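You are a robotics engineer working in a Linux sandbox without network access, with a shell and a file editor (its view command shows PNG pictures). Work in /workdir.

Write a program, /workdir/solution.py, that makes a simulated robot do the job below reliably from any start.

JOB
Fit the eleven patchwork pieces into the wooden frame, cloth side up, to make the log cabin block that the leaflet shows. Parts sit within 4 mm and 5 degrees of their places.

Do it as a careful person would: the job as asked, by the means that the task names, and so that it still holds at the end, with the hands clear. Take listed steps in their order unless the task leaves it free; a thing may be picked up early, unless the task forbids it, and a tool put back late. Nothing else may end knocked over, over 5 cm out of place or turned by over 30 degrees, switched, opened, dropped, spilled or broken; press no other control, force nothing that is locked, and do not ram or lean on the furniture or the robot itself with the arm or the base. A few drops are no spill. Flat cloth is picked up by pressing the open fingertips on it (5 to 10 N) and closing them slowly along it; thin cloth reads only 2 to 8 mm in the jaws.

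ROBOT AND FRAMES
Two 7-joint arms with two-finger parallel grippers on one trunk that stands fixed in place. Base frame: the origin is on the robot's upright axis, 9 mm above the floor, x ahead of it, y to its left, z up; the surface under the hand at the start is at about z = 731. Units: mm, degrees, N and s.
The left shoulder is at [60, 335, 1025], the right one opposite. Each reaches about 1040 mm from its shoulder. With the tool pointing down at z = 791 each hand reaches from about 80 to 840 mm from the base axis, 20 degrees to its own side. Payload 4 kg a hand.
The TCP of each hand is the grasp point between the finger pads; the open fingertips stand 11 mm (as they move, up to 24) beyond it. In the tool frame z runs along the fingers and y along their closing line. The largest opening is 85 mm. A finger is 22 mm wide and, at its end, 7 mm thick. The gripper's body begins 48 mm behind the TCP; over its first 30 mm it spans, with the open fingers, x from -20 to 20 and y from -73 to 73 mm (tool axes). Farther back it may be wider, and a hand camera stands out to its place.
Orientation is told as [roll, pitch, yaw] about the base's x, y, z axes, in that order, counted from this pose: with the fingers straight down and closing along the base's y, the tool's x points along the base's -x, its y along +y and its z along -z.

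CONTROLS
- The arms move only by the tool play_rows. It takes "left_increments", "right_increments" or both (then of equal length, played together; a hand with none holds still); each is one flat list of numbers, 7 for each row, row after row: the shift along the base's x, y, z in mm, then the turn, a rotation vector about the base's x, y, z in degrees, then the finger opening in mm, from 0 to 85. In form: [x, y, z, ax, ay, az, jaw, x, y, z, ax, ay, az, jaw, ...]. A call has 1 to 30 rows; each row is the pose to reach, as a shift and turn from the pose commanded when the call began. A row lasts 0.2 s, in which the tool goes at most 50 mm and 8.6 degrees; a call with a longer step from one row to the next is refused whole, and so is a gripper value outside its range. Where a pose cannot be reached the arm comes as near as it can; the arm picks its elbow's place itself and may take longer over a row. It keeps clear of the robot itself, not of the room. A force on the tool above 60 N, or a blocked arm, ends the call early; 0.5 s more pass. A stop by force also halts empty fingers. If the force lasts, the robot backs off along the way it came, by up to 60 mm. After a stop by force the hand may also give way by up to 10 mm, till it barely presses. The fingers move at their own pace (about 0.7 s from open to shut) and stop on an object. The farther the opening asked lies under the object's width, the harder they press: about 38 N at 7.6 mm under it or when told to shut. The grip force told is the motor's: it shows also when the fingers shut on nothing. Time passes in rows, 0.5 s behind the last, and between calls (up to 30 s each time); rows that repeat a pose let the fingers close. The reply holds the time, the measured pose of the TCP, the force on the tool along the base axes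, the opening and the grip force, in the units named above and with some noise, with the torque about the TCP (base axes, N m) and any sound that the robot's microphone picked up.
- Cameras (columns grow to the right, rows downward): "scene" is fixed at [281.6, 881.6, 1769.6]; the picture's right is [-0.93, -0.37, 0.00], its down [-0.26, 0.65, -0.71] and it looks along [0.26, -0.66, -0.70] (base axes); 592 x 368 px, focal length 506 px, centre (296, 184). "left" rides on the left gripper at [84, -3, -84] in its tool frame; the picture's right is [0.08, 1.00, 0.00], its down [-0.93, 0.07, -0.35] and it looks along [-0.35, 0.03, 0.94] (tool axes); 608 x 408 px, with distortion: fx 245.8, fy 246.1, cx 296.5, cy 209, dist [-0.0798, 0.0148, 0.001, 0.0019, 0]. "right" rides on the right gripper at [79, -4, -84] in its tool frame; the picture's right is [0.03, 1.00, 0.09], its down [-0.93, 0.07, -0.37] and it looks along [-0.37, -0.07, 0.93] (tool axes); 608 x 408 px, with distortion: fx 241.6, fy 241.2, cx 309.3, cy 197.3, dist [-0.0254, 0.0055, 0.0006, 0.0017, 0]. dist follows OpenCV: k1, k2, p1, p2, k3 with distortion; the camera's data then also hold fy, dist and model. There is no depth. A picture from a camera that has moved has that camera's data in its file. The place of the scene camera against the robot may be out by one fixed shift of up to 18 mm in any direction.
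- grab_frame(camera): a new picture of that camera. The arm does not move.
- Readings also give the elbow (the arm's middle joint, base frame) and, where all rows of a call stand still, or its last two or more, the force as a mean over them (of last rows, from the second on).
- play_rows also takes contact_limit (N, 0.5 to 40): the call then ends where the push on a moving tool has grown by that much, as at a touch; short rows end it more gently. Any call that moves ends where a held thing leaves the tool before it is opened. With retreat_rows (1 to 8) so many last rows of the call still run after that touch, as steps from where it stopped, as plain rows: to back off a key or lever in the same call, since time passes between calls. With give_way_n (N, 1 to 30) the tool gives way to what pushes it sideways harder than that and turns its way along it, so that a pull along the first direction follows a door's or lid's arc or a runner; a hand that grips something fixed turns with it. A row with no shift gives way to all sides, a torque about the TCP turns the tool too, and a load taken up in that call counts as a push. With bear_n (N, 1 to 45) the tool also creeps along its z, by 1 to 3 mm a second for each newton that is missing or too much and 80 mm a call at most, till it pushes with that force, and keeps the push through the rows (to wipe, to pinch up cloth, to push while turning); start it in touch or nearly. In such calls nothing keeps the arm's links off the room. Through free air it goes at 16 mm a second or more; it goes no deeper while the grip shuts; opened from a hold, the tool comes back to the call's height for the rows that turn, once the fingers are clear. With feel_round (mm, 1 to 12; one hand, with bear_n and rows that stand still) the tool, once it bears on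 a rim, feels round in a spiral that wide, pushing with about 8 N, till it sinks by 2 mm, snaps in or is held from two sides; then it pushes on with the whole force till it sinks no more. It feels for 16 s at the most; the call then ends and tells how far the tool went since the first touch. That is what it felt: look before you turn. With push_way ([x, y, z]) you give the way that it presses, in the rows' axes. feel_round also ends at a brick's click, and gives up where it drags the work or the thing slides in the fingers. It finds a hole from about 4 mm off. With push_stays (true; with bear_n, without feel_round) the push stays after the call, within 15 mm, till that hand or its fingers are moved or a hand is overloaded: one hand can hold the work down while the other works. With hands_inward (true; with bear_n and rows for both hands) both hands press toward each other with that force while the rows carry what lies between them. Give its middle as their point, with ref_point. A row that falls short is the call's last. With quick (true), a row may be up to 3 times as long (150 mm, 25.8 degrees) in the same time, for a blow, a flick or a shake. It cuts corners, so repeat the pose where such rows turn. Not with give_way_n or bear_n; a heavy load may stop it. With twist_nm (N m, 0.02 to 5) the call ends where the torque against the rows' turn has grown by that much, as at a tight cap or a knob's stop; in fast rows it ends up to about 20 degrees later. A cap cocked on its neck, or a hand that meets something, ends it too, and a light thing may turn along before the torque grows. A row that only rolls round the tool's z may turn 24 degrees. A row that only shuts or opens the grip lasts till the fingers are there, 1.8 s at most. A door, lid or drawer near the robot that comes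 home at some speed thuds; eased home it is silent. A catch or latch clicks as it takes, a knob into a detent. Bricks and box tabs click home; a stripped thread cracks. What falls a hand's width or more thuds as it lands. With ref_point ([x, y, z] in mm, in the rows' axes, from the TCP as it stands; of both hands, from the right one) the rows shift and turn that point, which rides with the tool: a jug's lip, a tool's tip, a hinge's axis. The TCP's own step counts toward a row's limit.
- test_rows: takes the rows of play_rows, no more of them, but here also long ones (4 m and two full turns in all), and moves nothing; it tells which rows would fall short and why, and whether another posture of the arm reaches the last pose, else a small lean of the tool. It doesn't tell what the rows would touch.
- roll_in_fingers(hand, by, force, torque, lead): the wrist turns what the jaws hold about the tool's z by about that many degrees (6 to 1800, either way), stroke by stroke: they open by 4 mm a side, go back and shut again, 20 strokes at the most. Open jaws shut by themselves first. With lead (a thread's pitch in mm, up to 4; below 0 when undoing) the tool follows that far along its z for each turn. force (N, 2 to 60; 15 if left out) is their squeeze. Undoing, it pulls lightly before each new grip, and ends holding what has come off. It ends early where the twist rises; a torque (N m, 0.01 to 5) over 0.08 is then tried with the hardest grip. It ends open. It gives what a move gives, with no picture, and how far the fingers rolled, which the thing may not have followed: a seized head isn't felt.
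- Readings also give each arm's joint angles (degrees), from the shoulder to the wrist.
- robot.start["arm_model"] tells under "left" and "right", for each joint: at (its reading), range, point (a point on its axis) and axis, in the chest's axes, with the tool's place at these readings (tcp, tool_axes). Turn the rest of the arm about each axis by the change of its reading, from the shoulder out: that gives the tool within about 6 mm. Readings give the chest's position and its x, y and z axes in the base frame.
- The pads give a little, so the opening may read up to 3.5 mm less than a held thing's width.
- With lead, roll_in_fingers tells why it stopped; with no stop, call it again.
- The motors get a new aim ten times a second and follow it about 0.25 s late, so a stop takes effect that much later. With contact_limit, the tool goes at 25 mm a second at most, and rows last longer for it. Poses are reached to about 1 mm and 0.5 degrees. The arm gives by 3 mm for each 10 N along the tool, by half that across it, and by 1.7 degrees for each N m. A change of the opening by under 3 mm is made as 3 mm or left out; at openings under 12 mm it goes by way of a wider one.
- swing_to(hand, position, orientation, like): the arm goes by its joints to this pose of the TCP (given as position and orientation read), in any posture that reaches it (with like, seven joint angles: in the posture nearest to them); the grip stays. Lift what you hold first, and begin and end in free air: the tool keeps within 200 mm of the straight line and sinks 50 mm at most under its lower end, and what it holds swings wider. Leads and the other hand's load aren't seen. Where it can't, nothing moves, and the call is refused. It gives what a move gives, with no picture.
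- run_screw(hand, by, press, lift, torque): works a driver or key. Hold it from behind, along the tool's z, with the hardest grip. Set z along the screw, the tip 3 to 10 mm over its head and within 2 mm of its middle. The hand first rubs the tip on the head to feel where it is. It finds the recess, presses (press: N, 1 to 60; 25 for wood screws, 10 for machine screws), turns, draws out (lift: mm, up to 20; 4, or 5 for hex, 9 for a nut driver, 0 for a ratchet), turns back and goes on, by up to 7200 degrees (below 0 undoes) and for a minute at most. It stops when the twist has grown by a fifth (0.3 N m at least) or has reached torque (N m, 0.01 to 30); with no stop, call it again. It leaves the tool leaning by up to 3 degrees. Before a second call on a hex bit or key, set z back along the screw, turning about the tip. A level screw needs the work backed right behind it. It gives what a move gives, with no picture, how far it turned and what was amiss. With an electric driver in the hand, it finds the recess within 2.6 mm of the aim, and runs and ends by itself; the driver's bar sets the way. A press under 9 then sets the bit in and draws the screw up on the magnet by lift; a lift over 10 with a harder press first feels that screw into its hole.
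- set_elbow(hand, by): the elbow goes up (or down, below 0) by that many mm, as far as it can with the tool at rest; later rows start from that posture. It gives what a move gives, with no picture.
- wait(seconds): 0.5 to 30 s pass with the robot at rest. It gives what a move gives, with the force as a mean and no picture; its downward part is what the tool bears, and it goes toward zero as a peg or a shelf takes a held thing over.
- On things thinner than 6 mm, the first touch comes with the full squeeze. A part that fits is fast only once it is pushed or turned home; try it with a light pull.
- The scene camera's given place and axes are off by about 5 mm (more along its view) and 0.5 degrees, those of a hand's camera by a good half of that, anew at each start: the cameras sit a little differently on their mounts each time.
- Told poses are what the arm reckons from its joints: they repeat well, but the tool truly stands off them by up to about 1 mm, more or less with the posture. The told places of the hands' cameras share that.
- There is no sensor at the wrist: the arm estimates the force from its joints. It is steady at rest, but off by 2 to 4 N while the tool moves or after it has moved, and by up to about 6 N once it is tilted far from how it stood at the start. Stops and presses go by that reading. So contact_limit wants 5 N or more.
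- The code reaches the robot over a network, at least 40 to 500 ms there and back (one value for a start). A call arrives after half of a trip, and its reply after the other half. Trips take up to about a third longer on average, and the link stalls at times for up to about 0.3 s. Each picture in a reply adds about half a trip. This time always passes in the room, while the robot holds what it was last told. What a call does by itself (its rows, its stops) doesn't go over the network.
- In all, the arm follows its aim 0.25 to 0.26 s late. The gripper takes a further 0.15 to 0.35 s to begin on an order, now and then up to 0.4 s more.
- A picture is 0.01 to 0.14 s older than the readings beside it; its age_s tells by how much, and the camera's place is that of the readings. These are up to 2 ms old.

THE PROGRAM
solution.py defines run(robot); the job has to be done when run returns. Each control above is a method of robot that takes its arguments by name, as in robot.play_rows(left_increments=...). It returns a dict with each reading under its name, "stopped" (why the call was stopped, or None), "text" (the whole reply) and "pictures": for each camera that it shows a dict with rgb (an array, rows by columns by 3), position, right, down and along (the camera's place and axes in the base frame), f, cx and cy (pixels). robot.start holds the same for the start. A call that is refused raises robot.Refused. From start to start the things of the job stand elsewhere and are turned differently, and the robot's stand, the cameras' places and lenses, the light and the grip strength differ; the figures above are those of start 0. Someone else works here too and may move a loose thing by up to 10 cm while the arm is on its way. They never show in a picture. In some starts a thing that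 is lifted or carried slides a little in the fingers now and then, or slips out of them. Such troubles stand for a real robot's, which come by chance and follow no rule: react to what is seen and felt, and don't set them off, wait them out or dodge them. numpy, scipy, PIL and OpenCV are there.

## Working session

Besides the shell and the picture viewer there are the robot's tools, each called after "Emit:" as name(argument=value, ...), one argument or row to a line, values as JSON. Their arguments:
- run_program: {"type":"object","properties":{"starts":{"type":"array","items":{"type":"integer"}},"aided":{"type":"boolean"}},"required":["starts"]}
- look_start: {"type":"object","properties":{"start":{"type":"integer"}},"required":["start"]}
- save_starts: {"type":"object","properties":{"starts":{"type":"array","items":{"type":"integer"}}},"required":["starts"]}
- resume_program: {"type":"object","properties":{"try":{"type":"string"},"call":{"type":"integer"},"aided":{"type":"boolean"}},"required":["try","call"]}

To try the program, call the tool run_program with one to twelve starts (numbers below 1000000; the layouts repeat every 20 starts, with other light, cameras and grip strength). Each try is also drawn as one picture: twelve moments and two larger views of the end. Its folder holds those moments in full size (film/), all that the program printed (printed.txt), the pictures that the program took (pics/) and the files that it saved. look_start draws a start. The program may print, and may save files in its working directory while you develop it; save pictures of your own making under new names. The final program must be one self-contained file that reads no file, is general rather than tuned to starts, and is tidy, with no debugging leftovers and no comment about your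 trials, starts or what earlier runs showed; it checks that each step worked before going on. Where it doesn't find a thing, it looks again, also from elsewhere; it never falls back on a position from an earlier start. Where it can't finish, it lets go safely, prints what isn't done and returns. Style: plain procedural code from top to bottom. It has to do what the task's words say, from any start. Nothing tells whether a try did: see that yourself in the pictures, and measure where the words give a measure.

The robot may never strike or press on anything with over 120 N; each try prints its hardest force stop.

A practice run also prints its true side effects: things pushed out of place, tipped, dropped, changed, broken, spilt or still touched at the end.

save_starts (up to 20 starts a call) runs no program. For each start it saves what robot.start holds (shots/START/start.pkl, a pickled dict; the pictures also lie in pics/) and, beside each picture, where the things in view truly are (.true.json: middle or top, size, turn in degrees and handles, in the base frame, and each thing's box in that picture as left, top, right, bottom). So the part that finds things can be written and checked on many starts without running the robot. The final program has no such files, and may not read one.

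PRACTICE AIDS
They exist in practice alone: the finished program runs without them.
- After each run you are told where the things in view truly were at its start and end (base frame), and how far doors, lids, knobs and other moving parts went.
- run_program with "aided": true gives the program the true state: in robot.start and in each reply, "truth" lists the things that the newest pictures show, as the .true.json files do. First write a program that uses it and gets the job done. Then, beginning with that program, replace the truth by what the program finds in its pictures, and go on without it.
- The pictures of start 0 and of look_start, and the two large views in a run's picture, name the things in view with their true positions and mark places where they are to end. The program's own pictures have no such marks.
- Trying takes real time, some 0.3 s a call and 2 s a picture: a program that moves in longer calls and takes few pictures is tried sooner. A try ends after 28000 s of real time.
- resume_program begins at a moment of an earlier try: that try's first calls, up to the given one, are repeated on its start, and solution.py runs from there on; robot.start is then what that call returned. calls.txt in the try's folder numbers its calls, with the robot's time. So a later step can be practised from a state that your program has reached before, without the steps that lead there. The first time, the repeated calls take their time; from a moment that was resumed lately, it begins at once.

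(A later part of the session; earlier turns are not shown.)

```bash
cd /workdir && sed -n 400,850p solution.py
```

```text
    peak = np.zeros(rise.shape, bool)
    peak[:, 1:-1] = (rise[:, 1:-1] >= rise[:, :-2]) & (rise[:, 1:-1] > rise[:, 2:])
    hue = np.linalg.norm(changes[0][..., 1:], axis=-1)
    strength = 1.5 * hue + 0.5 * np.abs(changes[0][..., 0]) + 0.5 * np.abs(changes[1][..., 0])
    return SimpleNamespace(
        view=view, index=np.flatnonzero(seen), points=carried(inverse(pose), outline[seen]), normal=normal,
        level=(line[:, 7] * normal).sum(1), shifts=steps[16:-16], strength=strength, peak=peak,
        outer=changes[0], inner=changes[1], insides=insides, width=width)


def edge_profiles(job, views, pose, walls, span, boxes=()):
    return [profile for profile in (edge_profile(job, view, pose, walls, span, boxes) for view in views) if profile]


def misfit(job, profile, pose):
    """How far, in pixels across them, the walls of a thing at this pose lie from where the profiles were taken."""
    return (project(job, profile.view, carried(pose, profile.points)) * profile.normal).sum(-1) - profile.level


def best_shifts(profile, around=0.0, within=np.inf):
    """The shift with the strongest edge for each wall, and how much it is to be trusted (0 to 1)."""
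    strength = profile.strength * profile.peak * (np.abs(profile.shifts - np.reshape(around, (-1, 1))) <= within)
    return profile.shifts[strength.argmax(1)], np.clip((strength.max(1) - 0.05) / 0.17, 0, 1)


def nudged(pose, step):
    """A pose shifted (mm) and turned about its own middle (degrees) along the base's axes."""
    return shift(*pose[:3, 3] + step[:3]) @ turn(*step[3:6]) @ shift(*-pose[:3, 3]) @ pose


def softened(errors, scale):
    """Errors whose squares grow only slowly beyond the scale, so that false edges count little."""
    return np.sign(errors) * scale * np.sqrt(np.log1p((errors / scale) ** 2))


def slopes(job, profile, pose):
    """Pixels by which each wall shifts for a unit of each of the six nudges."""
    return np.stack([misfit(job, profile, nudged(pose, step)) for step in np.eye(6)]) - misfit(job, profile, pose)


def voted(job, pose, profiles, steps):
    """The pose, nudged by the one of the steps that lays its walls on the strongest edges."""
    votes = np.zeros(len(steps))
    for profile in profiles:
        worth = profile.peak * profile.strength ** 2 / (profile.strength ** 2 + 0.05)
        worth = np.pad(cv2.GaussianBlur(worth, (21, 1), 4.0), ((0, 0), (1, 1)))
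        shifts = misfit(job, profile, pose) + steps @ slopes(job, profile, pose)
        columns = np.round((shifts - profile.shifts[0]) / FINE).astype(int) + 1
        votes += worth[np.arange(len(worth)), np.clip(columns, 0, worth.shape[1] - 1)].sum(1)
    return nudged(pose, steps[(votes - 1e-4 * np.abs(steps).sum(1)).argmax()])


def level_steps(far, angle, count=9):
    """A lattice of nudges along the table and about the upright."""
    spread = np.linspace(-1, 1, 2 * count + 1)
    return np.array([(far * x, far * y, 0, 0, 0, angle * a) for x, y, a in product(spread, spread, spread[1::2])])


def snapped(job, pose, profiles, stiffness, within=2.0):
    """The pose that fits the edges near it best; stiffness says how little each nudge may be used."""
    if not profiles:
        return pose
    matrix = np.hstack([slopes(job, profile, pose) for profile in profiles]).T
    present = [misfit(job, profile, pose) for profile in profiles]
    found = [best_shifts(profile, now, within) for profile, now in zip(profiles, present)]
    wanted = np.concatenate([shifts for shifts, _ in found]) - np.concatenate(present)
    trust, step = np.concatenate([trust for _, trust in found]), np.zeros(6)
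    for scale in (within, within / 2, 0.6, 0.5, 0.5):
        weights = trust / (1 + ((matrix @ step - wanted) / scale) ** 2)
        step = np.linalg.solve(matrix.T * weights @ matrix + np.diag(np.square(stiffness)), matrix.T * weights @ wanted)
    return nudged(pose, step)


def support(job, pose, profiles, within=2.0):
    """For each wall in sight: its number, and how clearly an edge lies where the pose has it (0 to 1)."""
    index, clear = [np.zeros(0, int)], [np.zeros(0)]
    for profile in profiles:
        expected = misfit(job, profile, pose)
        shifts, trust = best_shifts(profile, expected, within)
        index.append(profile.index)
        clear.append(trust * (1 - (0.8 * (shifts - expected) / within) ** 2))
    return np.concatenate(index), np.concatenate(clear)


LEVEL = np.array([0.2, 0.2, 100, 100, 100, 0.2])
LEANING = np.array([0.2, 0.2, 1.5, 0.8, 0.8, 0.2])


# --------------------------------------------------------------- the frame

# Sizes in units of a piece's width.
OUTER, INNER, RIM, FLOOR, THICK = 117 / 32, 97 / 32, 14 / 32, 5 / 32, 0.5


def frame_walls(unit, empty):
    walls = [rim_walls(OUTER * unit, OUTER * unit, RIM * unit, 0, 18)]
    if empty:
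        walls.append(rim_walls(INNER * unit, INNER * unit, RIM * unit, FLOOR * unit, 18, -1))
    return np.vstack(walls)


def frame_profiles(job, views, pose, span, empty, boxes=()):
    """Edge profiles of the frame, keeping only changes of the kind that its walls make."""
    walls = frame_walls(job.unit, empty)
    profiles = edge_profiles(job, views, pose, walls, span, boxes)
    for profile in profiles:
        outside = (walls[profile.index, 0] * walls[profile.index, 2]).sum(1) > 0
        paler = profile.outer[..., 1] + profile.outer[..., 2] < 0
        dark_wall = np.sqrt(np.maximum(profile.outer[..., 0], 0) * np.maximum(-profile.inner[..., 0], 0))
        profile.strength = np.where(outside[:, None], profile.strength * paler,
                                    dark_wall * (profile.width > 2.5)[:, None])
    return profiles


def grey_tone(views):
    """The tone that grey things have in these pictures of one camera."""
    tone = np.vstack([tones(cv2.blur(view.rgb, (5, 5)))[view.clear > 0] for view in views])
    grey = np.median(tone, 0)
    for _ in range(3):
        grey = np.median(tone[np.linalg.norm(tone[:, 1:] - grey[1:], axis=1) < 0.15], 0)
    return grey * np.float32([0, 1, 1])


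def search_frame(job, views, height):
    """The frame's rough pose: a square band of brown with colour inside and none around. None if there is none."""
    pitch = 3.0
    grid = plane_grid(shift(620, 0, height + RIM * job.unit), 390, 600, pitch)
    brown, coloured, count = (np.zeros(grid.shape[:2], np.float32) for _ in range(3))
    for view in views:
        rgb, seen = flattened(job, view, grid)
        _, red, yellow = np.moveaxis(tones(rgb) - job.grey[view.hand], -1, 0)
        brown += seen * np.clip((np.minimum(red + 0.1, yellow) - 0.14) / 0.12, 0, 1) * (red < 2 * yellow)
        coloured += seen * np.clip((np.hypot(red, yellow) - 0.12) / 0.12, 0, 1)
        count += seen
    brown, coloured = brown / np.maximum(count, 1), coloured / np.maximum(count, 1)
    best, pose = 0.6, None
    for angle in np.arange(-45, 45, 3.0):
        hole, square, around = (oblong(66, half / pitch, half / pitch, angle)
                                for half in job.unit * np.array([INNER, OUTER, OUTER + 0.6]))
        score = (0.6 * mean_under(brown, square - hole) + 0.4 * mean_under(coloured, hole)
                 - 0.6 * mean_under(brown, around - square))
        if score.max() > best:
            best, spot = score.max(), grid[np.unravel_index(score.argmax(), score.shape)]
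            pose = shift(spot[0], spot[1], height) @ turn(z=angle)
    return pose


def calibrate(job, views, spans):
    """Fit the empty frame's pose and size, and how the hand cameras truly sit, to all these views of it.

    Gives the share of the frame's walls in sight that were found where the fit has them.
    """
    told = np.array([0.3, 0.3, 0.3, 3.0, 3.0, 3.0] * 2)
    for span in spans:
        profiles = frame_profiles(job, views, job.frame, span, span < 5)
        if not profiles:
            return 0.0
        found = [best_shifts(profile) for profile in profiles]
        frame, unit = job.frame, job.unit
        start = [0.0] * 5 + [v for hand in HANDS for v in (*job.fix[hand][:3, 3], *turn_vector(job.fix[hand]))]

        def residuals(values):
            job.frame = nudged(frame, np.array([*values[:3], 0, 0, values[3]]))
            job.unit = unit + values[4]
            for hand, fix in zip(HANDS, (values[5:11], values[11:])):
                job.fix[hand] = shift(*fix[:3]) @ turn(*fix[3:])
            sized = job.frame @ np.diag([job.unit / unit] * 3 + [1])
            parts = [softened(misfit(job, p, sized) - shifts, span / 5) * trust
                     for p, (shifts, trust) in zip(profiles, found)]
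            felt = [10 * (job.frame[2, 3] + FLOOR * job.unit - floor) for floor in job.felt.values()]
            return np.concatenate(parts + [values[5:] * told * max(1, span / 3), felt, [0.3 * values[4]]])

        residuals(least_squares(residuals, start, max_nfev=15).x)
    return np.mean(np.concatenate([(np.abs(misfit(job, p, job.frame) - shifts) < 1.5) & (trust > 0.2)
                                   for p, (shifts, trust) in zip(profiles, found)]))


# --------------------------------------------- the board and its surroundings

BOARD = np.array([163.0, 378.0, 4.5])      # half sizes
PANEL = 52.0                               # half width of the leaflet's picture of the block from above

# For each cloth: its length in units, its redness and yellowness against grey, and how these vary with
# dye and light: most along a direction (in degrees), and less across it.
CLOTHS = {
    "beige": (6, (0.14, 0.25), 62, (0.17, 0.09)),
    "orange": (5, (0.33, 0.68), 78, (0.32, 0.15)),
    "purple": (5, (0.30, -0.50), 111, (0.20, 0.16)),
    "blue": (4, (-0.25, -0.58), 52, (0.24, 0.16)),
    "white": (4, (-0.02, -0.03), 56, (0.14, 0.06)),
    "pink": (3, (0.29, 0.04), 50, (0.16, 0.10)),
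    "teal": (3, (-0.88, -0.49), 32, (0.38, 0.20)),
    "green": (2, (-0.52, 0.13), 21, (0.21, 0.19)),
    "yellow": (2, (0.11, 0.81), 85, (0.36, 0.15)),
    "cream": (1, (0.04, 0.15), 60, (0.14, 0.07)),
    "red": (1, (1.06, 0.52), 91, (0.48, 0.34)),
}
LENGTH = {name: cloth[0] for name, cloth in CLOTHS.items()}
BACKING = (0, (0.16, 0.31), 62, (0.20, 0.10))
FACES = ("cloth", "edge", "back")          # what of a piece may be uppermost


def likeness(name, tone):
    """How well tones (against grey) suit a cloth, or the pieces' plain back, 0 to 1."""
    _, cloth, direction, spread = CLOTHS.get(name, BACKING)
    off = (tone[..., 1:] - np.float32(cloth)) @ np.float32(turn(z=direction)[:2, :2] / spread)
    return np.exp(-0.5 * (off ** 2).sum(-1))


def find_board(job, views, pose):
    """Note where the board lies, near a pose, by the outer side of its red edge."""
    walls = rim_walls(BOARD[0], BOARD[1], 0, -2 * BOARD[2], 25)
    for span in (16, 5):
        profiles = edge_profiles(job, views, pose, walls, span)
        for profile in profiles:
            profile.strength = np.maximum(-profile.outer[..., 1], 0)
        pose = snapped(job, voted(job, pose, profiles, level_steps(1.2 * span, 0.2 * span)), profiles, LEVEL)
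    job.board = pose


def spirals():
    """All ways to lay the block: lists, from the outside in, of (length, middle, outward way) in units."""
    for quarter, sense in product(range(4), (1, -1)):
        low, high, places = np.array([-3.0, -3.0]), np.array([3.0, 3.0]), []
        for step in range(len(CLOTHS)):
            out = np.round(turn(z=90 * (quarter + sense * step))[:2, 0])
            size = high - low
            places.append((round(size @ np.abs(out[::-1])), (low + high) / 2 + out * (size - 1) / 2, out))
            low, high = low - np.minimum(out, 0), high - np.maximum(out, 0)
        yield places


def find_panel(job, views):
    """The leaflet's picture of the block from above: a dark square band on white, upright on the leaning sheet."""
    pitch, best, pose = 1.5, 0.25, None
    sheet = job.board @ shift(BOARD[0] + 30, 0, -2 * BOARD[2]) @ turn(y=-62)
    grid = plane_grid(sheet @ shift(x=140), 190, 380, pitch)
    for view in views:
        rgb, seen = flattened(job, view, grid)
        light = tones(rgb)[..., 0]
        for half in PANEL * np.arange(0.88, 1.13, 0.03) / pitch:
            hole, square, around = (oblong(46, h, h, 0) for h in (half * INNER / OUTER, half, half + 3))
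            score = mean_under(light, around - square) - mean_under(light, square - hole)
            score -= np.sqrt(np.abs(mean_under(light ** 2, square - hole) - mean_under(light, square - hole) ** 2))
            score *= mean_under(seen.astype(np.float32), around) > 0.999
            if score.max() > best:
                best, spot = score.max(), grid[np.unravel_index(score.argmax(), score.shape)]
                eye = eye_pose(job, view)[:3, 3]
                pose = sheet.copy()
                pose[:3, 3] = eye + (spot - eye) * PANEL / (half * pitch)
    if pose is None:
        return None
    for span in (5, 3, 2):
        profiles = edge_profiles(job, views, pose, rim_walls(PANEL, PANEL, 0, 0, 13), span)
        for profile in profiles:
            profile.strength = np.maximum(profile.outer[..., 0], 0)
        pose = snapped(job, pose, profiles, np.array([0.2, 0.2, 0.2, 3, 1, 0.3]), span)
    return pose if support(job, pose, profiles)[1].mean() > 0.6 else None


def read_leaflet(job, views):
    """Note where the leaflet stands and which piece it shows where. Tells whether it could be read."""
    panel = find_panel(job, views)
    if panel is None:
        return False
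    unit = PANEL / OUTER

    def tone_at(middle, half):
        grid = plane_grid(panel @ shift(*middle * unit), *half * unit, 1.0)
        shares = [(view, *flattened(job, view, grid)) for view in views]
        shares = [tones(rgb[seen].mean(0)) - job.grey[view.hand] for view, rgb, seen in shares if seen.all()]
        return np.mean(shares, 0) if shares else np.full(3, np.nan)

    margins = [tone_at(np.array(way) * (OUTER + 0.25), np.array([0.1, 0.1])) for way in ((0, 1), (0, -1), (-1, 0))]
    paper, readings = np.median(margins, 0), []
    for places in spirals():
        seen = [tone_at(middle, np.abs(out[::-1]) * (length - 1) / 2 + 0.3) - paper for length, middle, out in places]
        names = []
        for length in range(6, 0, -1):
            pair = [name for name in CLOTHS if LENGTH[name] == length]
            names += max((pair, pair[::-1]), key=lambda order: sum(map(likeness, order, seen[len(names):])))
        readings.append((np.nan_to_num(np.mean(list(map(likeness, names, seen)))), names, places))
    readings.sort(key=lambda reading: -reading[0])
    if readings[0][0] < max(0.3, 1.3 * readings[1][0]):
        return False
    _, names, places = readings[0]
    job.places = {name: (middle, out) for name, (_, middle, out) in zip(names, places)}
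    job.leaflet = (panel @ shift(82, 135, -20), np.array([154.0, 218.0, 24.0]))
    return True


def frame_boxes(job):
    """The floor and the four bars of the frame."""
    unit = job.unit
    bar = np.array([(OUTER - INNER) / 2, OUTER, RIM / 2]) * unit
    boxes = [(job.frame @ shift(z=FLOOR * unit / 2), np.array([INNER, INNER, FLOOR / 2]) * unit)]
    return boxes + [(job.frame @ turn(z=angle) @ shift((OUTER + INNER) / 2 * unit, 0, bar[2]), bar)
                    for angle in (0, 90, 180, 270)]


def piece_boxes(job, without=None):
    return [(piece.pose, piece.half) for name, piece in job.pieces.items() if name != without]


def fixed_boxes(job):
    """Table, board and frame."""
    table = (job.board @ shift(z=-2 * BOARD[2] - 50), np.array([900.0, 900.0, 50.0]))
    return [table, (job.board @ shift(z=-BOARD[2]), BOARD)] + frame_boxes(job)


def find_clutter(job, views):
    """Note where other things stand beside the board: whatever no view shows as bare table."""
    pitch = 5.0
    grid = plane_grid(job.board @ shift(50, 0, -2 * BOARD[2]), 350, 700, pitch)
    bare, coloured = np.zeros(grid.shape[:2], bool), np.zeros(grid.shape[:2], bool)
    known = [(pose, half + 6) for pose, half in fixed_boxes(job)[1:] + piece_boxes(job) + [job.leaflet]]
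    for view in views:
        rgb, seen = flattened(job, view, grid)
        free = ~behind(eye_pose(job, view)[:3, 3], grid, known)
        strength = np.linalg.norm((tones(rgb) - job.grey[view.hand])[..., 1:], axis=-1)
        blobs = cv2.morphologyEx((seen & free & (strength > 0.35)).astype(np.uint8), cv2.MORPH_OPEN, np.ones((3, 3)))
        # This fills in labels, and what the fingers hide.
        blobs = cv2.morphologyEx(blobs, cv2.MORPH_CLOSE, np.ones((25, 25))) > 0
        bare |= seen & free & (strength < 0.22) & ~blobs
        coloured |= free & blobs
    taken = cv2.morphologyEx((coloured & ~bare).astype(np.uint8), cv2.MORPH_OPEN, np.ones((7, 7)))
    count, labels, stats, _ = cv2.connectedComponentsWithStats(cv2.dilate(taken, np.ones((1, 7))))
    job.clutter = []
    for label in range(1, count):
        (x, y), (length, width), angle = cv2.minAreaRect(grid[labels == label][:, :2].astype(np.float32))
        height = 60.0 if stats[label, cv2.CC_STAT_AREA] * pitch ** 2 < 9000 else 350.0
        if min(length, width) > 1.6 * job.unit:
            job.clutter.append((shift(x, y, grid[0, 0, 2] + height / 2) @ turn(z=angle),
                                np.array([length + 24, width + 24, height]) / 2))


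# -------------------------------------------------------------- the pieces

def half_sizes(job, name, face="cloth"):
    return np.array([LENGTH[name], *((THICK, 1.0) if face == "edge" else (1.0, THICK))]) * job.unit / 2


def top_colour(name, face):
    return face if face == "back" else name


def heights(points, boxes):
    """The height of the highest top face of the boxes over or under each point."""
    highest = np.full(len(points), -np.inf)
    for pose, half in boxes:
        local, up = carried(inverse(pose), points), pose[2, :3]
        rise = (half[2] - local[:, 2]) / up[2]
        inside = (np.abs(local[:, :2] + rise[:, None] * up[:2]) <= half[:2]).all(1)
        highest = np.where(inside, np.maximum(highest, points[:, 2] + rise), highest)
    return highest


def settled(pose, half, boxes):
    """The pose in which a piece with its middle over the same spot rests on the boxes."""
    flat = shift(*pose[:2, 3]) @ turn(z=heading(pose[:3, 0]))
    x, y = np.meshgrid(np.linspace(-1, 1, 41) * (half[0] - 2), np.linspace(-1, 1, 17) * (half[1] - 2))
    underside, rest = np.stack([x.ravel(), y.ravel(), np.full(x.size, -half[2])], 1), flat
    for _ in range(2):
        ground = carried(rest, underside)
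        ground[:, 2] = heights(ground, boxes)
        if np.ptp(ground[:, 2]) < 0.1:
            return flat @ shift(z=ground[0, 2] + half[2])
        planes = ConvexHull(np.vstack([carried(inverse(flat), ground), [0, 0, 0]])).equations
        planes = planes[planes[:, 2] > 0.6]
        plane = planes[(planes[:, 3] / planes[:, 2]).argmax()]
        sine = np.hypot(*plane[:2])
        lean = np.array([-plane[1], plane[0]]) / max(sine, 1e-9) * np.degrees(np.arcsin(sine))
        rest = flat @ shift(z=(half[2] - plane[3]) / plane[2]) @ turn(*lean)
    return rest


def resting(pose, half, boxes):
    """The different ways in which a piece can rest on the boxes about here: level, or leaning on something."""
    poses = [shift(*pose[:2, 3], heights(pose[None, :3, 3], boxes)[0] + half[2]) @ turn(z=heading(pose[:3, 0]))]
    for x, y in ((0, 0), (7, 0), (-7, 0), (0, 7), (0, -7)):
        rest = settled(pose @ shift(x, y), half, boxes)
        rest[:2, 3] = pose[:2, 3]
        if all(np.abs((carried(rest, CORNERS * half) - carried(other, CORNERS * half))[:, 2]).max() > 2.5
               for other in poses):
            poses.append(rest)
    return poses


def piece_walls(half):
    return rim_walls(half[0], half[1], half[2], -half[2], 12)


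def piece_profiles(job, name, face, views, pose, span, boxes):
    """Edge profiles of a piece, keeping the changes that have its colour on their inner side."""
    profiles = edge_profiles(job, views, pose, piece_walls(half_sizes(job, name, face)), span, boxes)
    colours = [name] if face == "cloth" else [name, "back"]
    contrast = 0.6 + 3 * min(np.hypot(*CLOTHS.get(colour, BACKING)[1]) for colour in colours)
    for profile in profiles:
        top = likeness(top_colour(name, face), profile.insides[1])
        fall = np.max([likeness(colour, profile.insides[0]) - likeness(colour, profile.insides[0] + profile.outer)
                       for colour in colours], 0)
        profile.strength *= np.clip(4 * top, 0.1, 1) * np.clip(1.6 + 2 * fall, 0.3, 1) / contrast
    return profiles


def colour_matches(job, name, face, views, pose, boxes):
    """For each square of a piece's top in sight, how well its colour suits, 0 to 1."""
    matches, half = [], half_sizes(job, name, face)
    for view, cell in product(views, np.arange(LENGTH[name]) - (LENGTH[name] - 1) / 2):
        grid = plane_grid(pose @ shift(cell * job.unit, 0, half[2]), job.unit / 2 - 3, half[1] - 3, 2.0)
        rgb, seen = flattened(job, view, grid)
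        if seen.mean() > 0.6 and not behind(eye_pose(job, view)[:3, 3], grid[::4, ::4], boxes).any():
            tone = tones(rgb[seen].mean(0)) - job.grey[view.hand]
            # A gap in the block has the colour of a piece's back, but it is darker than what is around it.
            around = flattened(job, view, 2.5 * grid - 1.5 * grid.mean((0, 1)))[0]
            gap = name in job.fallen and likeness("back", tone) > 0.1 and rgb.mean() < 0.75 * around.mean()
            matches.append(0.0 if gap else min(1.0, 2.5 * likeness(top_colour(name, face), tone)))
    return matches


def printedness(job, name, views, pose, boxes):
    """How the marks on a broad side stand out in close views: above 1 for cloth, below for the back; or None."""
    half, found = half_sizes(job, name), []
    grid = plane_grid(pose @ shift(z=half[2]), half[0] - 5, half[1] - 5, 1.0)
    for view in views:
        eye, (rgb, seen) = eye_pose(job, view)[:3, 3], flattened(job, view, grid)
        seen &= (rgb.max(-1) < 240) & ~behind(eye, grid, [(other, size + 2) for other, size in boxes])
        distance = np.linalg.norm(eye - pose[:3, 3])
        if distance < 270 and (eye - grid[0, 0]) @ pose[:3, 2] > 0.27 * distance and seen.mean() > 0.25:
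            light = np.sqrt(view.rgb.mean(-1))
            marks = cv2.GaussianBlur(light, (0, 0), 0.9) - cv2.GaussianBlur(light, (0, 0), 1.8)
            grain = np.median(np.abs(marks[(view.clear > 0) & (view.rgb.max(-1) < 240)]))
            # Shade is the same all along the piece; the print is not.
            marks = sampled(marks, project(job, view, grid)) * seen
            marks -= marks.sum(1, keepdims=True) / np.maximum(seen.sum(1, keepdims=True), 1)
            found.append(np.percentile(np.abs(marks[seen]), 90) / (2.5 * grain + 1e-6))
    return np.mean(found) if found else None


def conviction(job, name, face, views, pose, boxes):
    """How surely the views show the piece at this pose, 0 to 1: edges on all sides, and its looks on top."""
    within = 2.0 if face == "cloth" else 3.0
    index, clear = support(job, pose, piece_profiles(job, name, face, views, pose, within + 0.5, boxes), within)
    outward = piece_walls(half_sizes(job, name, face))[index, 2]
    sides = [clear[outward @ way > 0.5] for way in ((1, 0, 0), (-1, 0, 0), (0, 1, 0), (0, -1, 0))]
    sides = [side.mean() if len(side) else 0.35 for side in sides]
    colours = colour_matches(job, name, face, views, pose, boxes)
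    sure = (np.mean(sides) + min(sides) / 2) / 1.5 * np.mean(colours or [0.0])
    marked = printedness(job, name, views, pose, boxes) if sure > 0.4 and face != "edge" else None
    return sure * (0.6 if marked is not None and (marked > 1) != (face == "cloth") else 1.0)
```

```bash
cd /workdir && sed -n 850,1330p solution.py
```

```text
def fit_from(job, name, face, views, pose, far):
    """The piece, with this face up, as the views show it within so many mm of a pose."""
    half = half_sizes(job, name, face)
    level = np.abs(pose[2, :2]) @ half[:2] < 1.0
    boxes = [(other, size - 1.0) for other, size in frame_boxes(job)[1:] + piece_boxes(job, name)
             if np.linalg.norm(other[:2, 3] - pose[:2, 3]) < half[0] + size.max() + 60]
    spots = carried(pose, np.array([[-1, 0, 0], [0, 0, 0], [1, 0, 0]]) * half)
    views = [view for view in views if sampled(view.clear, project(job, view, spots)).any()]
    views = sorted(views, key=lambda view: np.linalg.norm(view.told[:3, 3] - pose[:3, 3]))[:4]
    for reach in (far, 3.0) if views else ():
        span = np.ceil(1.2 * reach * views[0].focal[0] / np.linalg.norm(views[0].told[:3, 3] - pose[:3, 3])) + 2
        profiles = piece_profiles(job, name, face, views, pose, span, boxes if reach < 7 else ())
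        lengthwise = np.outer(np.linspace(-2 * reach, 2 * reach, 81), [*pose[:2, 0], 0, 0, 0, 0])
        for steps in (level_steps(reach, min(18.0, 40 * reach / half[0])), lengthwise):
            pose = snapped(job, voted(job, pose, profiles, steps), profiles, LEVEL if level else LEANING)
    sure = conviction(job, name, face, views, pose, boxes)
    return SimpleNamespace(pose=pose, half=half, face=face, level=level, conviction=sure)


def surest(pieces):
    return max(pieces, key=lambda piece: piece.conviction)


def fit_piece(job, name, face, views, guess, far=10.0):
    """The best of the fits from all the ways in which the piece can rest near a guess."""
    half = half_sizes(job, name, face)
    under = fixed_boxes(job) + [(p.pose, p.half) for other, p in job.pieces.items() if other != name and p.level]
    fits = [fit_from(job, name, face, views, pose, far) for pose in resting(guess, half, under)]
    for piece in fits:
        if not piece.level:
            piece.conviction *= 0.96
        elif abs(settled(piece.pose, half, under)[2, 3] - piece.pose[2, 3]) > 3:
            piece.conviction *= 0.85
    return surest(fits)


def fit_any_way_up(job, name, views, piece):
    """The piece as fitted so far, unless it shows better with another face up, turned or leaning another way."""
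    yaws, chance = {1: range(0, 180, 30), 2: (-30, 0, 30)}.get(LENGTH[name], [0]), np.random.default_rng(0)
    fits = [piece]
    for face, yaw in product(FACES, yaws):
        fit = fit_piece(job, name, face, views, piece.pose @ turn(z=yaw), 14.0)
        top = fit.pose @ shift(z=0.9 * fit.half[2] + 0.4 * fit.half[1])
        rolled = [fit_from(job, name, face, views, top @ turn(x=roll) @ shift(z=-fit.half[2]), 8.0) for roll in (-25, 25)]
        leaning = surest(rolled if fit.level else rolled + [fit])
        for _ in range(6 if leaning.conviction > 0.3 else 0):
            profiles = piece_profiles(job, name, face, views, leaning.pose, 9, ())
            pose = voted(job, leaning.pose, profiles, chance.normal(0, [2, 2, 2.5, 5, 5, 3], (8000, 6)))
            leaning = surest([leaning, fit_from(job, name, face, views, pose, 3.0)])
        fits += [fit for fit in (fit, leaning) if fit.pose[2, 2] > 0.65 and apart(job, name, fit)]
    return max(fits, key=lambda fit: fit.conviction + 0.1 * fit.level + 0.06 * (fit.face == "cloth") + 0.04 * (fit is piece))


def outline_maps(job, views, grid, pitch):
    """Tones on a level grid and their changes along its columns and rows, mostly from the view most overhead."""
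    total, weights = np.zeros(grid.shape[:2] + (9,), np.float32), np.zeros(grid.shape[:2] + (1,), np.float32)
    for view in views:
        eye = eye_pose(job, view)[:3, 3]
        pixels = project(job, view, grid)
        seen = (sampled(view.clear, pixels) > 0.99) & ~behind(eye, grid, [job.leaflet])
        seen = cv2.erode(seen.astype(np.uint8), np.ones((5, 5), np.uint8))
        rgb = cv2.GaussianBlur(view.rgb, (0, 0), 0.4 * pitch * view.focal[0] / (eye[2] - grid[0, 0, 2]))
        tone = tones(sampled(rgb, pixels)) - job.grey[view.hand]
        distance = np.linalg.norm(grid - eye, axis=-1)
        weight = (seen * ((eye[2] - grid[..., 2]) / distance) ** 12 * (300 / distance) ** 4)[..., None]
        total += weight * np.dstack([tone, 2 * np.gradient(tone, axis=1), 2 * np.gradient(tone, axis=0)])
        weights += weight
    return np.split(total / np.maximum(weights, 1e-20), 3, axis=-1)


def likely_places(job, names, face, views, area, half_x, half_y):
    """For each of the pieces, the few poses within an area at which outlines and colours suit it best."""
    pitch = job.unit / 16
    wide, tall = half_sizes(job, names[0], face)[1:]
    grid = plane_grid(area @ shift(z=2 * tall), half_x, half_y, pitch)
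    tone, by_column, by_row = outline_maps(job, views, grid, pitch)
    size = tone.shape[1::-1]
    free = clearance(grid - [0, 0, tall], frame_boxes(job) + piece_boxes(job)) > 2
    tone = cv2.GaussianBlur(tone, (0, 0), 0.3 * wide / pitch)
    colour = {name: free * np.sqrt(likeness(top_colour(name, face), tone)) for name in names}
    best = {name: np.zeros(tone.shape[:2] + (2,), np.float32) for name in names}

    def moved(image, way):
        return cv2.warpAffine(image, np.float32([[1, 0, -way[0]], [0, 1, -way[1]]]), size, flags=cv2.INTER_NEAREST)

    def edges(normal, half_length):
        change = by_column * np.float32(normal[0]) + by_row * np.float32(normal[1])
        change = mean_under(change, oblong(8, 0.5, half_length, heading(normal)))
        change = np.sqrt(change ** 2 @ np.float32([1, 2, 2]))
        return cv2.dilate(change / (change + 0.12), np.ones((2, 2), np.uint8))

    for angle in np.arange(0, 180, 3.0):
        along, across = turn(z=angle)[:2, :2].T
        flanks, ends = edges(across, 7), edges(along, wide / pitch - 1)
        flanks = np.sqrt(moved(flanks, across * wide / pitch) * moved(flanks, -across * wide / pitch))
        for name in names:
            length = LENGTH[name]
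            cells = flanks * colour[name]
            score = np.mean([moved(cells, along * (16 * k - 8 * (length - 1))) for k in range(length)], 0)
            score *= np.sqrt(moved(ends, along * 8 * length) * moved(ends, -along * 8 * length))
            better = score > best[name][..., 0]
            best[name][better] = np.stack([score[better], np.full(better.sum(), angle)], 1)
    places = {name: [] for name in names}
    for name in names:
        score = best[name][..., 0].copy()
        while len(places[name]) < 4 and score.max() > max(0.06, 0.45 * best[name][..., 0].max()):
            row, column = np.unravel_index(score.argmax(), score.shape)
            angle = heading(area[:3, 0]) + best[name][row, column, 1]
            places[name].append(shift(*grid[row, column]) @ turn(z=angle) @ shift(z=-tall))
            cv2.circle(score, (int(column), int(row)), 7, 0, -1)
    return places


SURE = 0.72


def search_pieces(job, names, face, views, area, half_x, half_y):
    """Look for these pieces in an area and note those that are found. Gives the doubtful finds, the best first."""
    found = []
    for name, guesses in likely_places(job, names, face, views, area, half_x, half_y).items():
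        for guess in guesses:
            found.append((name, fit_piece(job, name, face, views, guess)))
            if found[-1][1].conviction > 0.88:
                break
    found.sort(key=lambda entry: -entry[1].conviction - 0.03 * LENGTH[entry[0]])
    for name, piece in found:
        if piece.conviction > SURE and unclaimed(job, name, piece):
            job.pieces[name] = piece
    return [(name, piece) for name, piece in found if piece.conviction > 0.25 and unclaimed(job, name, piece)]


def apart(job, name, piece):
    """Whether no other piece is known to lie where this one seems to."""
    core = carried(piece.pose, np.linspace([4 - piece.half[0], 0, 0], [piece.half[0] - 4, 0, 0], 20))
    return clearance(core, piece_boxes(job, name)).min() > 0


def unclaimed(job, name, piece):
    return name not in job.pieces and apart(job, name, piece)


def clearance(points, boxes):
    """How far each point is from the nearest of the boxes; below zero inside one."""
    nearest = np.full(np.shape(points)[:-1], np.inf)
    for pose, half in boxes:
        beyond = np.abs(carried(inverse(pose), points)) - half
        nearest = np.minimum(nearest, np.linalg.norm(np.maximum(beyond, 0), axis=-1) + np.minimum(beyond.max(-1), 0))
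    return nearest


# ---------------------------------------------------------------- planning

STANDOFF = 3.5          # how far from its wall a tilted piece's low end comes down
SNUG = 0.8              # how far a piece is taken past the point where it should touch


def finger_thickness(height):
    """How thick a finger is so far above its tip."""
    return float(np.interp(height, [6, 10, 26], [7, 12, 14]))


def gripper_balls(opening):
    """Rows of x, y, z and radius, in the tool's axes, that outline the fingers, the camera and the wrist."""
    tip, half = tip_reach(opening), opening / 2
    balls = [(0, 0, -90, 42), (85, 0, -97, 33), (0, 0, -150, 50), (0, 0, -230, 50), (0, 0, -WRIST, 60)]
    for side in (1, -1):
        balls += [(0, side * (half + 12), tip - 50, 18), (0, side * (half / 2 + 32), -64, 22), (55, side * 25, -180, 35)]
        for height in (0, 6, 10, 17, 26):
            across = side * (half + finger_thickness(height) * np.array([0, 0.5, 1]))
            balls += [(x, y, tip - height, 0) for x, y in product((-11, -5.5, 0, 5.5, 11), across)]
    return np.array(balls)


def piece_balls(half):
    """The same for a piece, in its own axes."""
    along = np.linspace(-half[0], half[0], 1 + round(half[0] / 4))
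    return np.array([(x, y * half[1], z * half[2], 0) for x, y, z in product(along, (-1, -0.3, 0.3, 1), (-1, 0, 1))])


def room(poses, balls, boxes):
    """The least gap between the boxes and the balls at any of the poses."""
    points = np.array([carried(pose, balls[:, :3]) for pose in poses])
    return (clearance(points, boxes) - balls[:, 3]).min()


def lowest(pose, balls):
    return (carried(pose, balls[:, :3])[:, 2] - balls[:, 3]).min()


def parked(job, hand):
    """Where a hand waits while the other one works."""
    _, y, z = carried(job.board, [490 - job.board[0, 3], SIDE[hand] * (job.leeway - 160), 170])
    return tool_pose([490, y, z], 180)


def tall_boxes(job, hand):
    """What a hand has to keep out of: the leaflet, the other hand, the clutter and the unseen room at both sides."""
    other = (parked(job, OTHER[hand]) @ shift(30, 0, -160), np.array([90.0, 80.0, 190.0]))
    sides = [(job.board @ shift(y=side * (job.leeway + 900)), np.full(3, 900.0)) for side in (1, -1)]
    return [job.leaflet, other] + job.clutter + sides


def workable(job, hand, poses, opening):
    """Whether the hand reaches all the poses, clear of the tall things."""
    return (all(in_reach(job, hand, pose, 2.0) for pose in poses)
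            and room(poses, gripper_balls(opening), tall_boxes(job, hand)) > 4)


def place_of(job, name):
    """A piece's pose in the finished block, with its y pointing outward."""
    middle, out = job.places[name]
    return job.frame @ shift(*middle * job.unit, (FLOOR + THICK / 2) * job.unit) @ turn(z=heading(out) - 90)


def free_rows(job, name):
    """How many rows, up to two, are still empty on the inner side of a piece's place."""
    fitted = [(place_of(job, other), half_sizes(job, other)) for other in job.fitted]
    for rows in (0, 1):
        cells = job.unit * np.array([(k - (LENGTH[name] - 1) / 2, -1 - rows, 0) for k in range(LENGTH[name])])
        if clearance(carried(place_of(job, name), cells), fitted).min() < 0:
            return rows
    return 2


def laying(job, hand, name, hold, roll, end):
    """The tool poses that lay a piece, held as given and rolled by so many degrees, into its place.

    The place is only 2 mm longer than the piece. So one end dips in first, away from its wall, and
    slides up to that wall; then the other end has all the play as it comes down. The poses are:
    dipped, touching, level, down. It is set down a finger's width inward of its place; where there
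    is no room for that, a corner dips in first, and the fingers stay above the other pieces.
    """
    place, half, slack = place_of(job, name), half_sizes(job, name), (INNER - 3) * job.unit
    side = np.sign(-arm_line(job, hand, place @ hold) @ place[:3, 1])
    dip, over = 3.6 + 0.3 * LENGTH[name], 2.6 + 0.7 * LENGTH[name]
    walled, fingers = free_rows(job, name) == 0, gripper_balls(job.unit)
    gap = 0.4 * job.unit if free_rows(job, name) == 1 else 18.0

    def wall(x, y):
        beyond = carried(inverse(job.frame) @ place, [x * (half[0] + 8), y * (half[1] + 8), 0])
        return job.unit * (RIM - FLOOR if np.abs(beyond[:2]).max() > INNER * job.unit else THICK)

    def pose(back, height, pitch, bank):
        across = slack + SNUG - back if walled else -side * gap
        corner = shift(end * (half[0] + slack + SNUG - back), side * (half[1] + across), height + dip - half[2])
        return (place @ corner @ turn(y=end * pitch) @ turn(x=-side * bank)
                @ shift(-end * half[0], -side * half[1], half[2] - dip) @ hold)

    height = wall(end, 0) - dip
    pitch = np.degrees(np.arcsin(max(wall(-end, 0) + over - height, 0) / (2 * half[0])))
    bank = np.degrees(np.arcsin((wall(0, -side) + over - height) / (2 * half[1]))) if walled else 0
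    poses = [pose(back, height, pitch, max(roll, bank)) for back in (STANDOFF + SNUG, 0)] + [pose(0, height, 0, roll)]
    ground = place[2, 3] + (half[2] if walled else -half[2])
    return poses + [shift(z=-min(height, lowest(poses[-1], fingers) - ground - 1.2)) @ poses[-1]]


def layings(job, hand, name, hold, roll):
    """The workable ways to lay a piece that is held as given."""
    quarters = range(0, 360, 90 if LENGTH[name] == 1 and free_rows(job, name) == 0 else 180)
    ways = [laying(job, hand, name, turn(z=quarter) @ hold, roll, end) for quarter, end in product(quarters, (1, -1))]
    return [poses for poses in ways if workable(job, hand, [shift(z=25) @ poses[0]] + poses, job.unit)]


def hold_of(half, offset, pitch, roll, depth):
    """The tool's pose in a piece's axes when it holds it across, with the pads' lowest corner so deep."""
    middle = depth - 11 * abs(np.sin(np.radians(pitch))) - half[1] * abs(np.sin(np.radians(roll)))
    return (shift(offset, 0, half[2] - middle) @ turn(x=roll) @ turn(y=pitch) @ DOWN
            @ shift(z=-tip_reach(2 * half[1])))


def grasps(job, name, piece, rolls, depths):
    """The grasps of a piece that are in reach, each with its cost. The fingers' room is not checked yet."""
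    half, found = piece.half, []
    count = int((half[0] - 11) / 9)
    offsets = np.linspace(-1, 1, 2 * count + 1) * (half[0] - 12) * (count > 0)
    quarters = range(0, 360, 90 if half[0] == half[1] else 180)
    for offset, pitch, roll, depth in product(offsets, range(-48, 49, 8), rolls, depths):
        if depth - 2 * half[1] * abs(np.sin(np.radians(roll))) < 5:
            continue
        hold = hold_of(half, offset, pitch, roll, depth)
        for hand in HANDS:
            near_end = carried(inverse(hold @ job.mount[hand]), half * [-1, 0, 1])
            astray = max(0.0, -SIDE[hand] * carried(inverse(job.board), piece.pose[:3, 3])[1])
            cost = ((pitch / 16) ** 2 + (offset / 30) ** 2 + (roll / 4) ** 2 + (max(depths) - depth) / 1.5
                    + 4 * (near_end[1] < -0.52 * near_end[2]) + (astray / 120) ** 2)
            for quarter in quarters:
                if in_reach(job, hand, piece.pose @ turn(z=quarter) @ hold, 4.0):
                    found.append(SimpleNamespace(
                        hand=hand, quarter=quarter, hold=hold, roll=roll, width=2 * half[1], cost=cost))
    return found


def approach(piece, grasp, height):
    """The tool's pose so far above a grasp, on the way that keeps the piece between the pads."""
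    way = (piece.pose @ turn(z=grasp.quarter) @ turn(x=grasp.roll))[:3, 2]
    return shift(*way * height) @ piece.pose @ turn(z=grasp.quarter) @ grasp.hold


def best_grasp(job, name, piece, candidates, further_cost):
    """The cheapest of the grasps for which there is room and a way to go on, with its opening; or None."""
    near = [(pose, half) for pose, half in fixed_boxes(job) + piece_boxes(job, name)
            if clearance(piece.pose[:3, 3], [(pose, half)]) < piece.half[0] + 110]
    best = None
    for grasp in sorted(candidates, key=lambda grasp: grasp.cost):
        if best and grasp.cost >= best.cost:
            break
        poses = [approach(piece, grasp, height) for height in (0, 6, 40)]
        width = grasp.width + 2 * piece.half[2] * abs(np.sin(np.radians(grasp.roll)))
        if room(poses[:1], gripper_balls(width), near) < 1.0:
            continue
        for margin, cost in ((10, 0), (7, 1), (4.5, 3), (2.5, 8)):
            grasp.opening = width + 2 * margin
            if (grasp.opening <= 85 and room(poses[:2], gripper_balls(grasp.opening), near) > 1.5
                    and workable(job, grasp.hand, poses[::2], grasp.opening)):
                cramped = max(0.0, 20 - room(poses, gripper_balls(grasp.opening), tall_boxes(job, grasp.hand)))
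                grasp.cost += cost + cramped / 8 + further_cost(grasp)
                if grasp.cost < (best.cost if best else np.inf):
                    best = grasp
                break
    return best


BANKS = range(0, 15, 2)


def direct_grasp(job, name, piece):
    """The best grasp with which a piece can go straight into its place, or None."""
    rows = free_rows(job, name)

    def laying_cost(grasp):
        for roll in BANKS:
            if layings(job, grasp.hand, name, grasp.hold, roll):
                return (roll / (4 if rows == 2 else 1.5)) ** 2
        return np.inf

    depths = [2 * piece.half[2] - 4.5, 8.5, 6.5] if rows == 2 else [6.5]
    return best_grasp(job, name, piece, grasps(job, name, piece, [0], depths), laying_cost)


def any_grasp(job, name, piece):
    """The best grasp with which a piece can be lifted at all, or None."""
    depths = THICK * job.unit - np.array([3.5, 6.5, 9.5])
    return best_grasp(job, name, piece, grasps(job, name, piece, (0, 5, -5, 10, -10), depths), lambda grasp: 0.0)


def turning_grasp(job, name, piece):
    """The best grasp of a short piece by its ends, so far aslant that the wrist can stand it on edge; or None."""
    half = piece.half[[1, 0, 2]]
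    candidates = [SimpleNamespace(hand=hand, quarter=quarter, roll=0, width=2 * half[1], cost=abs(pitch - 40) / 4,
                                  hold=turn(z=90) @ hold_of(half, -4, pitch, 0, 2 * half[2] - 3))
                  for hand, quarter, pitch in product(HANDS, range(0, 360, 90 * LENGTH[name]), (32, 40, 48))]
    return best_grasp(job, name, piece, candidates, lambda grasp: 0.0)


def poking(job, hand, point, yaw, onward=(0.0, 0.0, 0.0)):
    """The pose of the shut fingers with their tips on a point, as upright as lets them go onward from there."""
    outward = (point - job.shoulder[hand]) * [1, 1, 0]
    spare = 12 + max(0.0, outward @ onward / np.linalg.norm(outward))
    pose = leaned_into_reach(job, hand, tool_pose(point + [0, 0, tip_reach(0)], yaw), spare, point)
    return shift(z=point[2] - lowest(pose, gripper_balls(0))) @ pose


def spin_to(job, hand, pose):
    """How far the wrist has to turn for a pose."""
    return abs(winding(job, hand, pose) - present_winding(job, hand))


def by_least_spin(job, hand, poses):
    return sorted(poses, key=lambda pose: spin_to(job, hand, pose))


def fingertips(height):
    """Points on the edges of the shut fingers, up to so far above their tips, in the tool's axes."""
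    return np.array([(x, y * finger_thickness(up), tip_reach(0) - up)
                     for x, y, up in product(np.linspace(-11, 11, 9), (-1, 0, 1), np.arange(0, height + 0.1, 0.5))])


def pushing(job, hand, name, edge, way, distance):
    """Where the shut fingers begin and end to push a piece so far this way, at a spot of its top edge; or None.

    Only their last few mm are upright: higher up, their backs would press the piece down.
    """
    point, boxes = edge - 10 * way - [0, 0, 5.3], fixed_boxes(job) + piece_boxes(job, name)
    poses = [poking(job, hand, point, heading(way) + quarter, distance * way) for quarter in (90, -90)]
    for pose in by_least_spin(job, hand, poses):
        tips = carried(pose, fingertips(6)) - edge
        if tips[:, 2].min() < -4.8:
            tips = tips[tips[:, 2] < 0]
            touch = -(tips @ way).max()
            aside = -(tips[tips @ way > -touch - 0.3].mean(0) + touch * way) * [1, 1, 0]
            for part, spare in product((1, 0.6, 0.3, 0), (3.5, 2.7, 2.0, 1.4)):
                start, end = (shift(*part * aside + way * (touch + on)) @ pose for on in (-spare, distance))
                if (room([start, end], gripper_balls(0), boxes) > max(spare - 1, part)
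                        and workable(job, hand, [shift(z=30) @ start, start, end], 0)):
                    return start, end
    return None


def dragging(job, name, piece, way):
    """The hand and the pose in which its shut fingers press on a piece's top to draw it along; or None."""
    top, boxes = carried(piece.pose, [0, 0, piece.half[2]]), frame_boxes(job) + piece_boxes(job, name)
    for hand in sorted(HANDS, key=lambda hand: np.linalg.norm(top - job.shoulder[hand])):
        onward = way * (way @ (top - job.shoulder[hand]) > 0) + [14, 0, 0]
        poses = [poking(job, hand, top, heading(piece.pose[:3, 0]) + quarter, onward) for quarter in range(0, 360, 90)]
        for pose in by_least_spin(job, hand, poses[::2]) + poses[1::2]:
            tips = carried(pose, fingertips(0))
            over = (tips - top) @ piece.pose[:3, 2]
            start = shift(*top - tips[over < over.min() + 1].mean(0)) @ pose
            stations = [start, shift(*way) @ start, shift(z=30) @ start]
            if (np.linalg.norm(lean_and_yaw(start)[0]) < 36 and workable(job, hand, stations, 0)
                    and room(stations, gripper_balls(0), boxes) > -1):
                return hand, start
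    return None


def first_stroke(piece, way, distance):
    """How far the fingers go to draw a piece so far this way, but not so far that they might run off its top."""
    spans = 2 * piece.half[:2] / (np.abs(way @ piece.pose[:3, :2]) + 1e-6) ** 0.5
    return way * min(1.25 * distance + 10, 60.0, *spans)


def best_slide(job, name, piece):
    """The first stroke of the best way to draw a piece, which is hard to grasp, to a better spot; or None."""
    others, best = frame_boxes(job)[1:] + piece_boxes(job, name) + [job.leaflet] + job.clutter, None
    balls, ground = piece_balls(piece.half), fixed_boxes(job) + piece_boxes(job, name)
    squeeze = min(4.0, room([piece.pose], balls, others) - 1.5)
    ways = [turn(z=heading(axes[:3, 0]) + angle)[:3, 0]
            for axes, spacing in ((piece.pose, 45), (job.frame, 90)) for angle in range(0, 360, spacing)]
    frontier, seen = [(0.5, [k], piece.pose) for k in range(len(ways))], set()
    while frontier and frontier[0][0] < (best.cost if best else 20):
        effort, steps, behind = heappop(frontier)
        ahead = shift(*15 * ways[steps[-1]]) @ behind
        cell, first_leg = tuple(np.round(ahead[:2, 3] / 12)), len(list(next(groupby(steps))[1]))
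        astray = (np.abs(carried(inverse(job.board), ahead[:3, 3])) - BOARD)[:2].max() > 70
        if astray or (first_leg < len(steps) and cell in seen) or room([ahead], balls, others) < squeeze:
            continue
        seen.add(cell)
        pose, stroke = settled(ahead, piece.half, ground), first_stroke(piece, ways[steps[0]], 15 * first_leg)
        press = dragging(job, name, piece, stroke)
        if not press or (ahead[2, 2] > 0.9999 and (pose - ahead)[2, 3] > 1):
            continue
        grasp = any_grasp(job, name, SimpleNamespace(pose=pose, half=piece.half))
        cost = effort + 3 * (pose[2, 2] < 0.999) + (grasp.cost if grasp else np.inf)
        if cost < (best.cost if best else np.inf):
            best = SimpleNamespace(press=press, stroke=stroke, cost=cost)
        for k in range(len(ways)):
            heappush(frontier, (effort + 0.5 + 3 * (k != steps[-1]), steps + [k], pose))
    return best


def free_spot(job, name):
    """The tool pose that sets the held piece down where it lies level and free and is easy to take again."""
    hand, half, hold = job.held.hand, job.held.half, job.held.hold
    others = frame_boxes(job)[1:] + piece_boxes(job, name) + [job.leaflet] + job.clutter
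    balls, spots = piece_balls(half), []
    for x, y, yaw in product(range(-200, 101, 25), range(-350, 351, 25), range(0, 180, 30)):
        pose = job.board @ shift(x, y) @ turn(z=yaw)
        ground = heights(carried(pose, CORNERS * (half + 8)), fixed_boxes(job))
        in_frame = ground[0] > job.board[2, 3] + 2
        if np.ptp(ground) > 0.1 or (in_frame and name != next_piece(job)):
            continue
        pose[2, 3] = ground[0] + half[2]
        free = room([pose], balls, others)
        if free > 8:
            cost = 150 / min(free, 40) + max(0, pose[0, 3] - 640) / 50 + abs(pose[1, 3]) / 150 + 3 * in_frame
            spots.append((cost + np.linalg.norm((pose - job.aim[hand])[:2, 3]) / 200 + 2 * (x < -BOARD[0]), pose))
    fallback = None
    for _, pose in sorted(spots, key=lambda spot: spot[0])[:80]:
        for tool in by_least_spin(job, hand, [pose @ hold, pose @ turn(z=180) @ hold]):
            if workable(job, hand, [tool, shift(z=50) @ tool], 85) and room([tool], gripper_balls(50), others) > 4:
                if name != next_piece(job) or direct_grasp(job, name, SimpleNamespace(pose=pose, half=half)):
                    return tool
                fallback = tool if fallback is None else fallback
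    if fallback is None:
        raise Stuck(f"there is no free spot for the {name} piece")
    return fallback


def next_piece(job):
```

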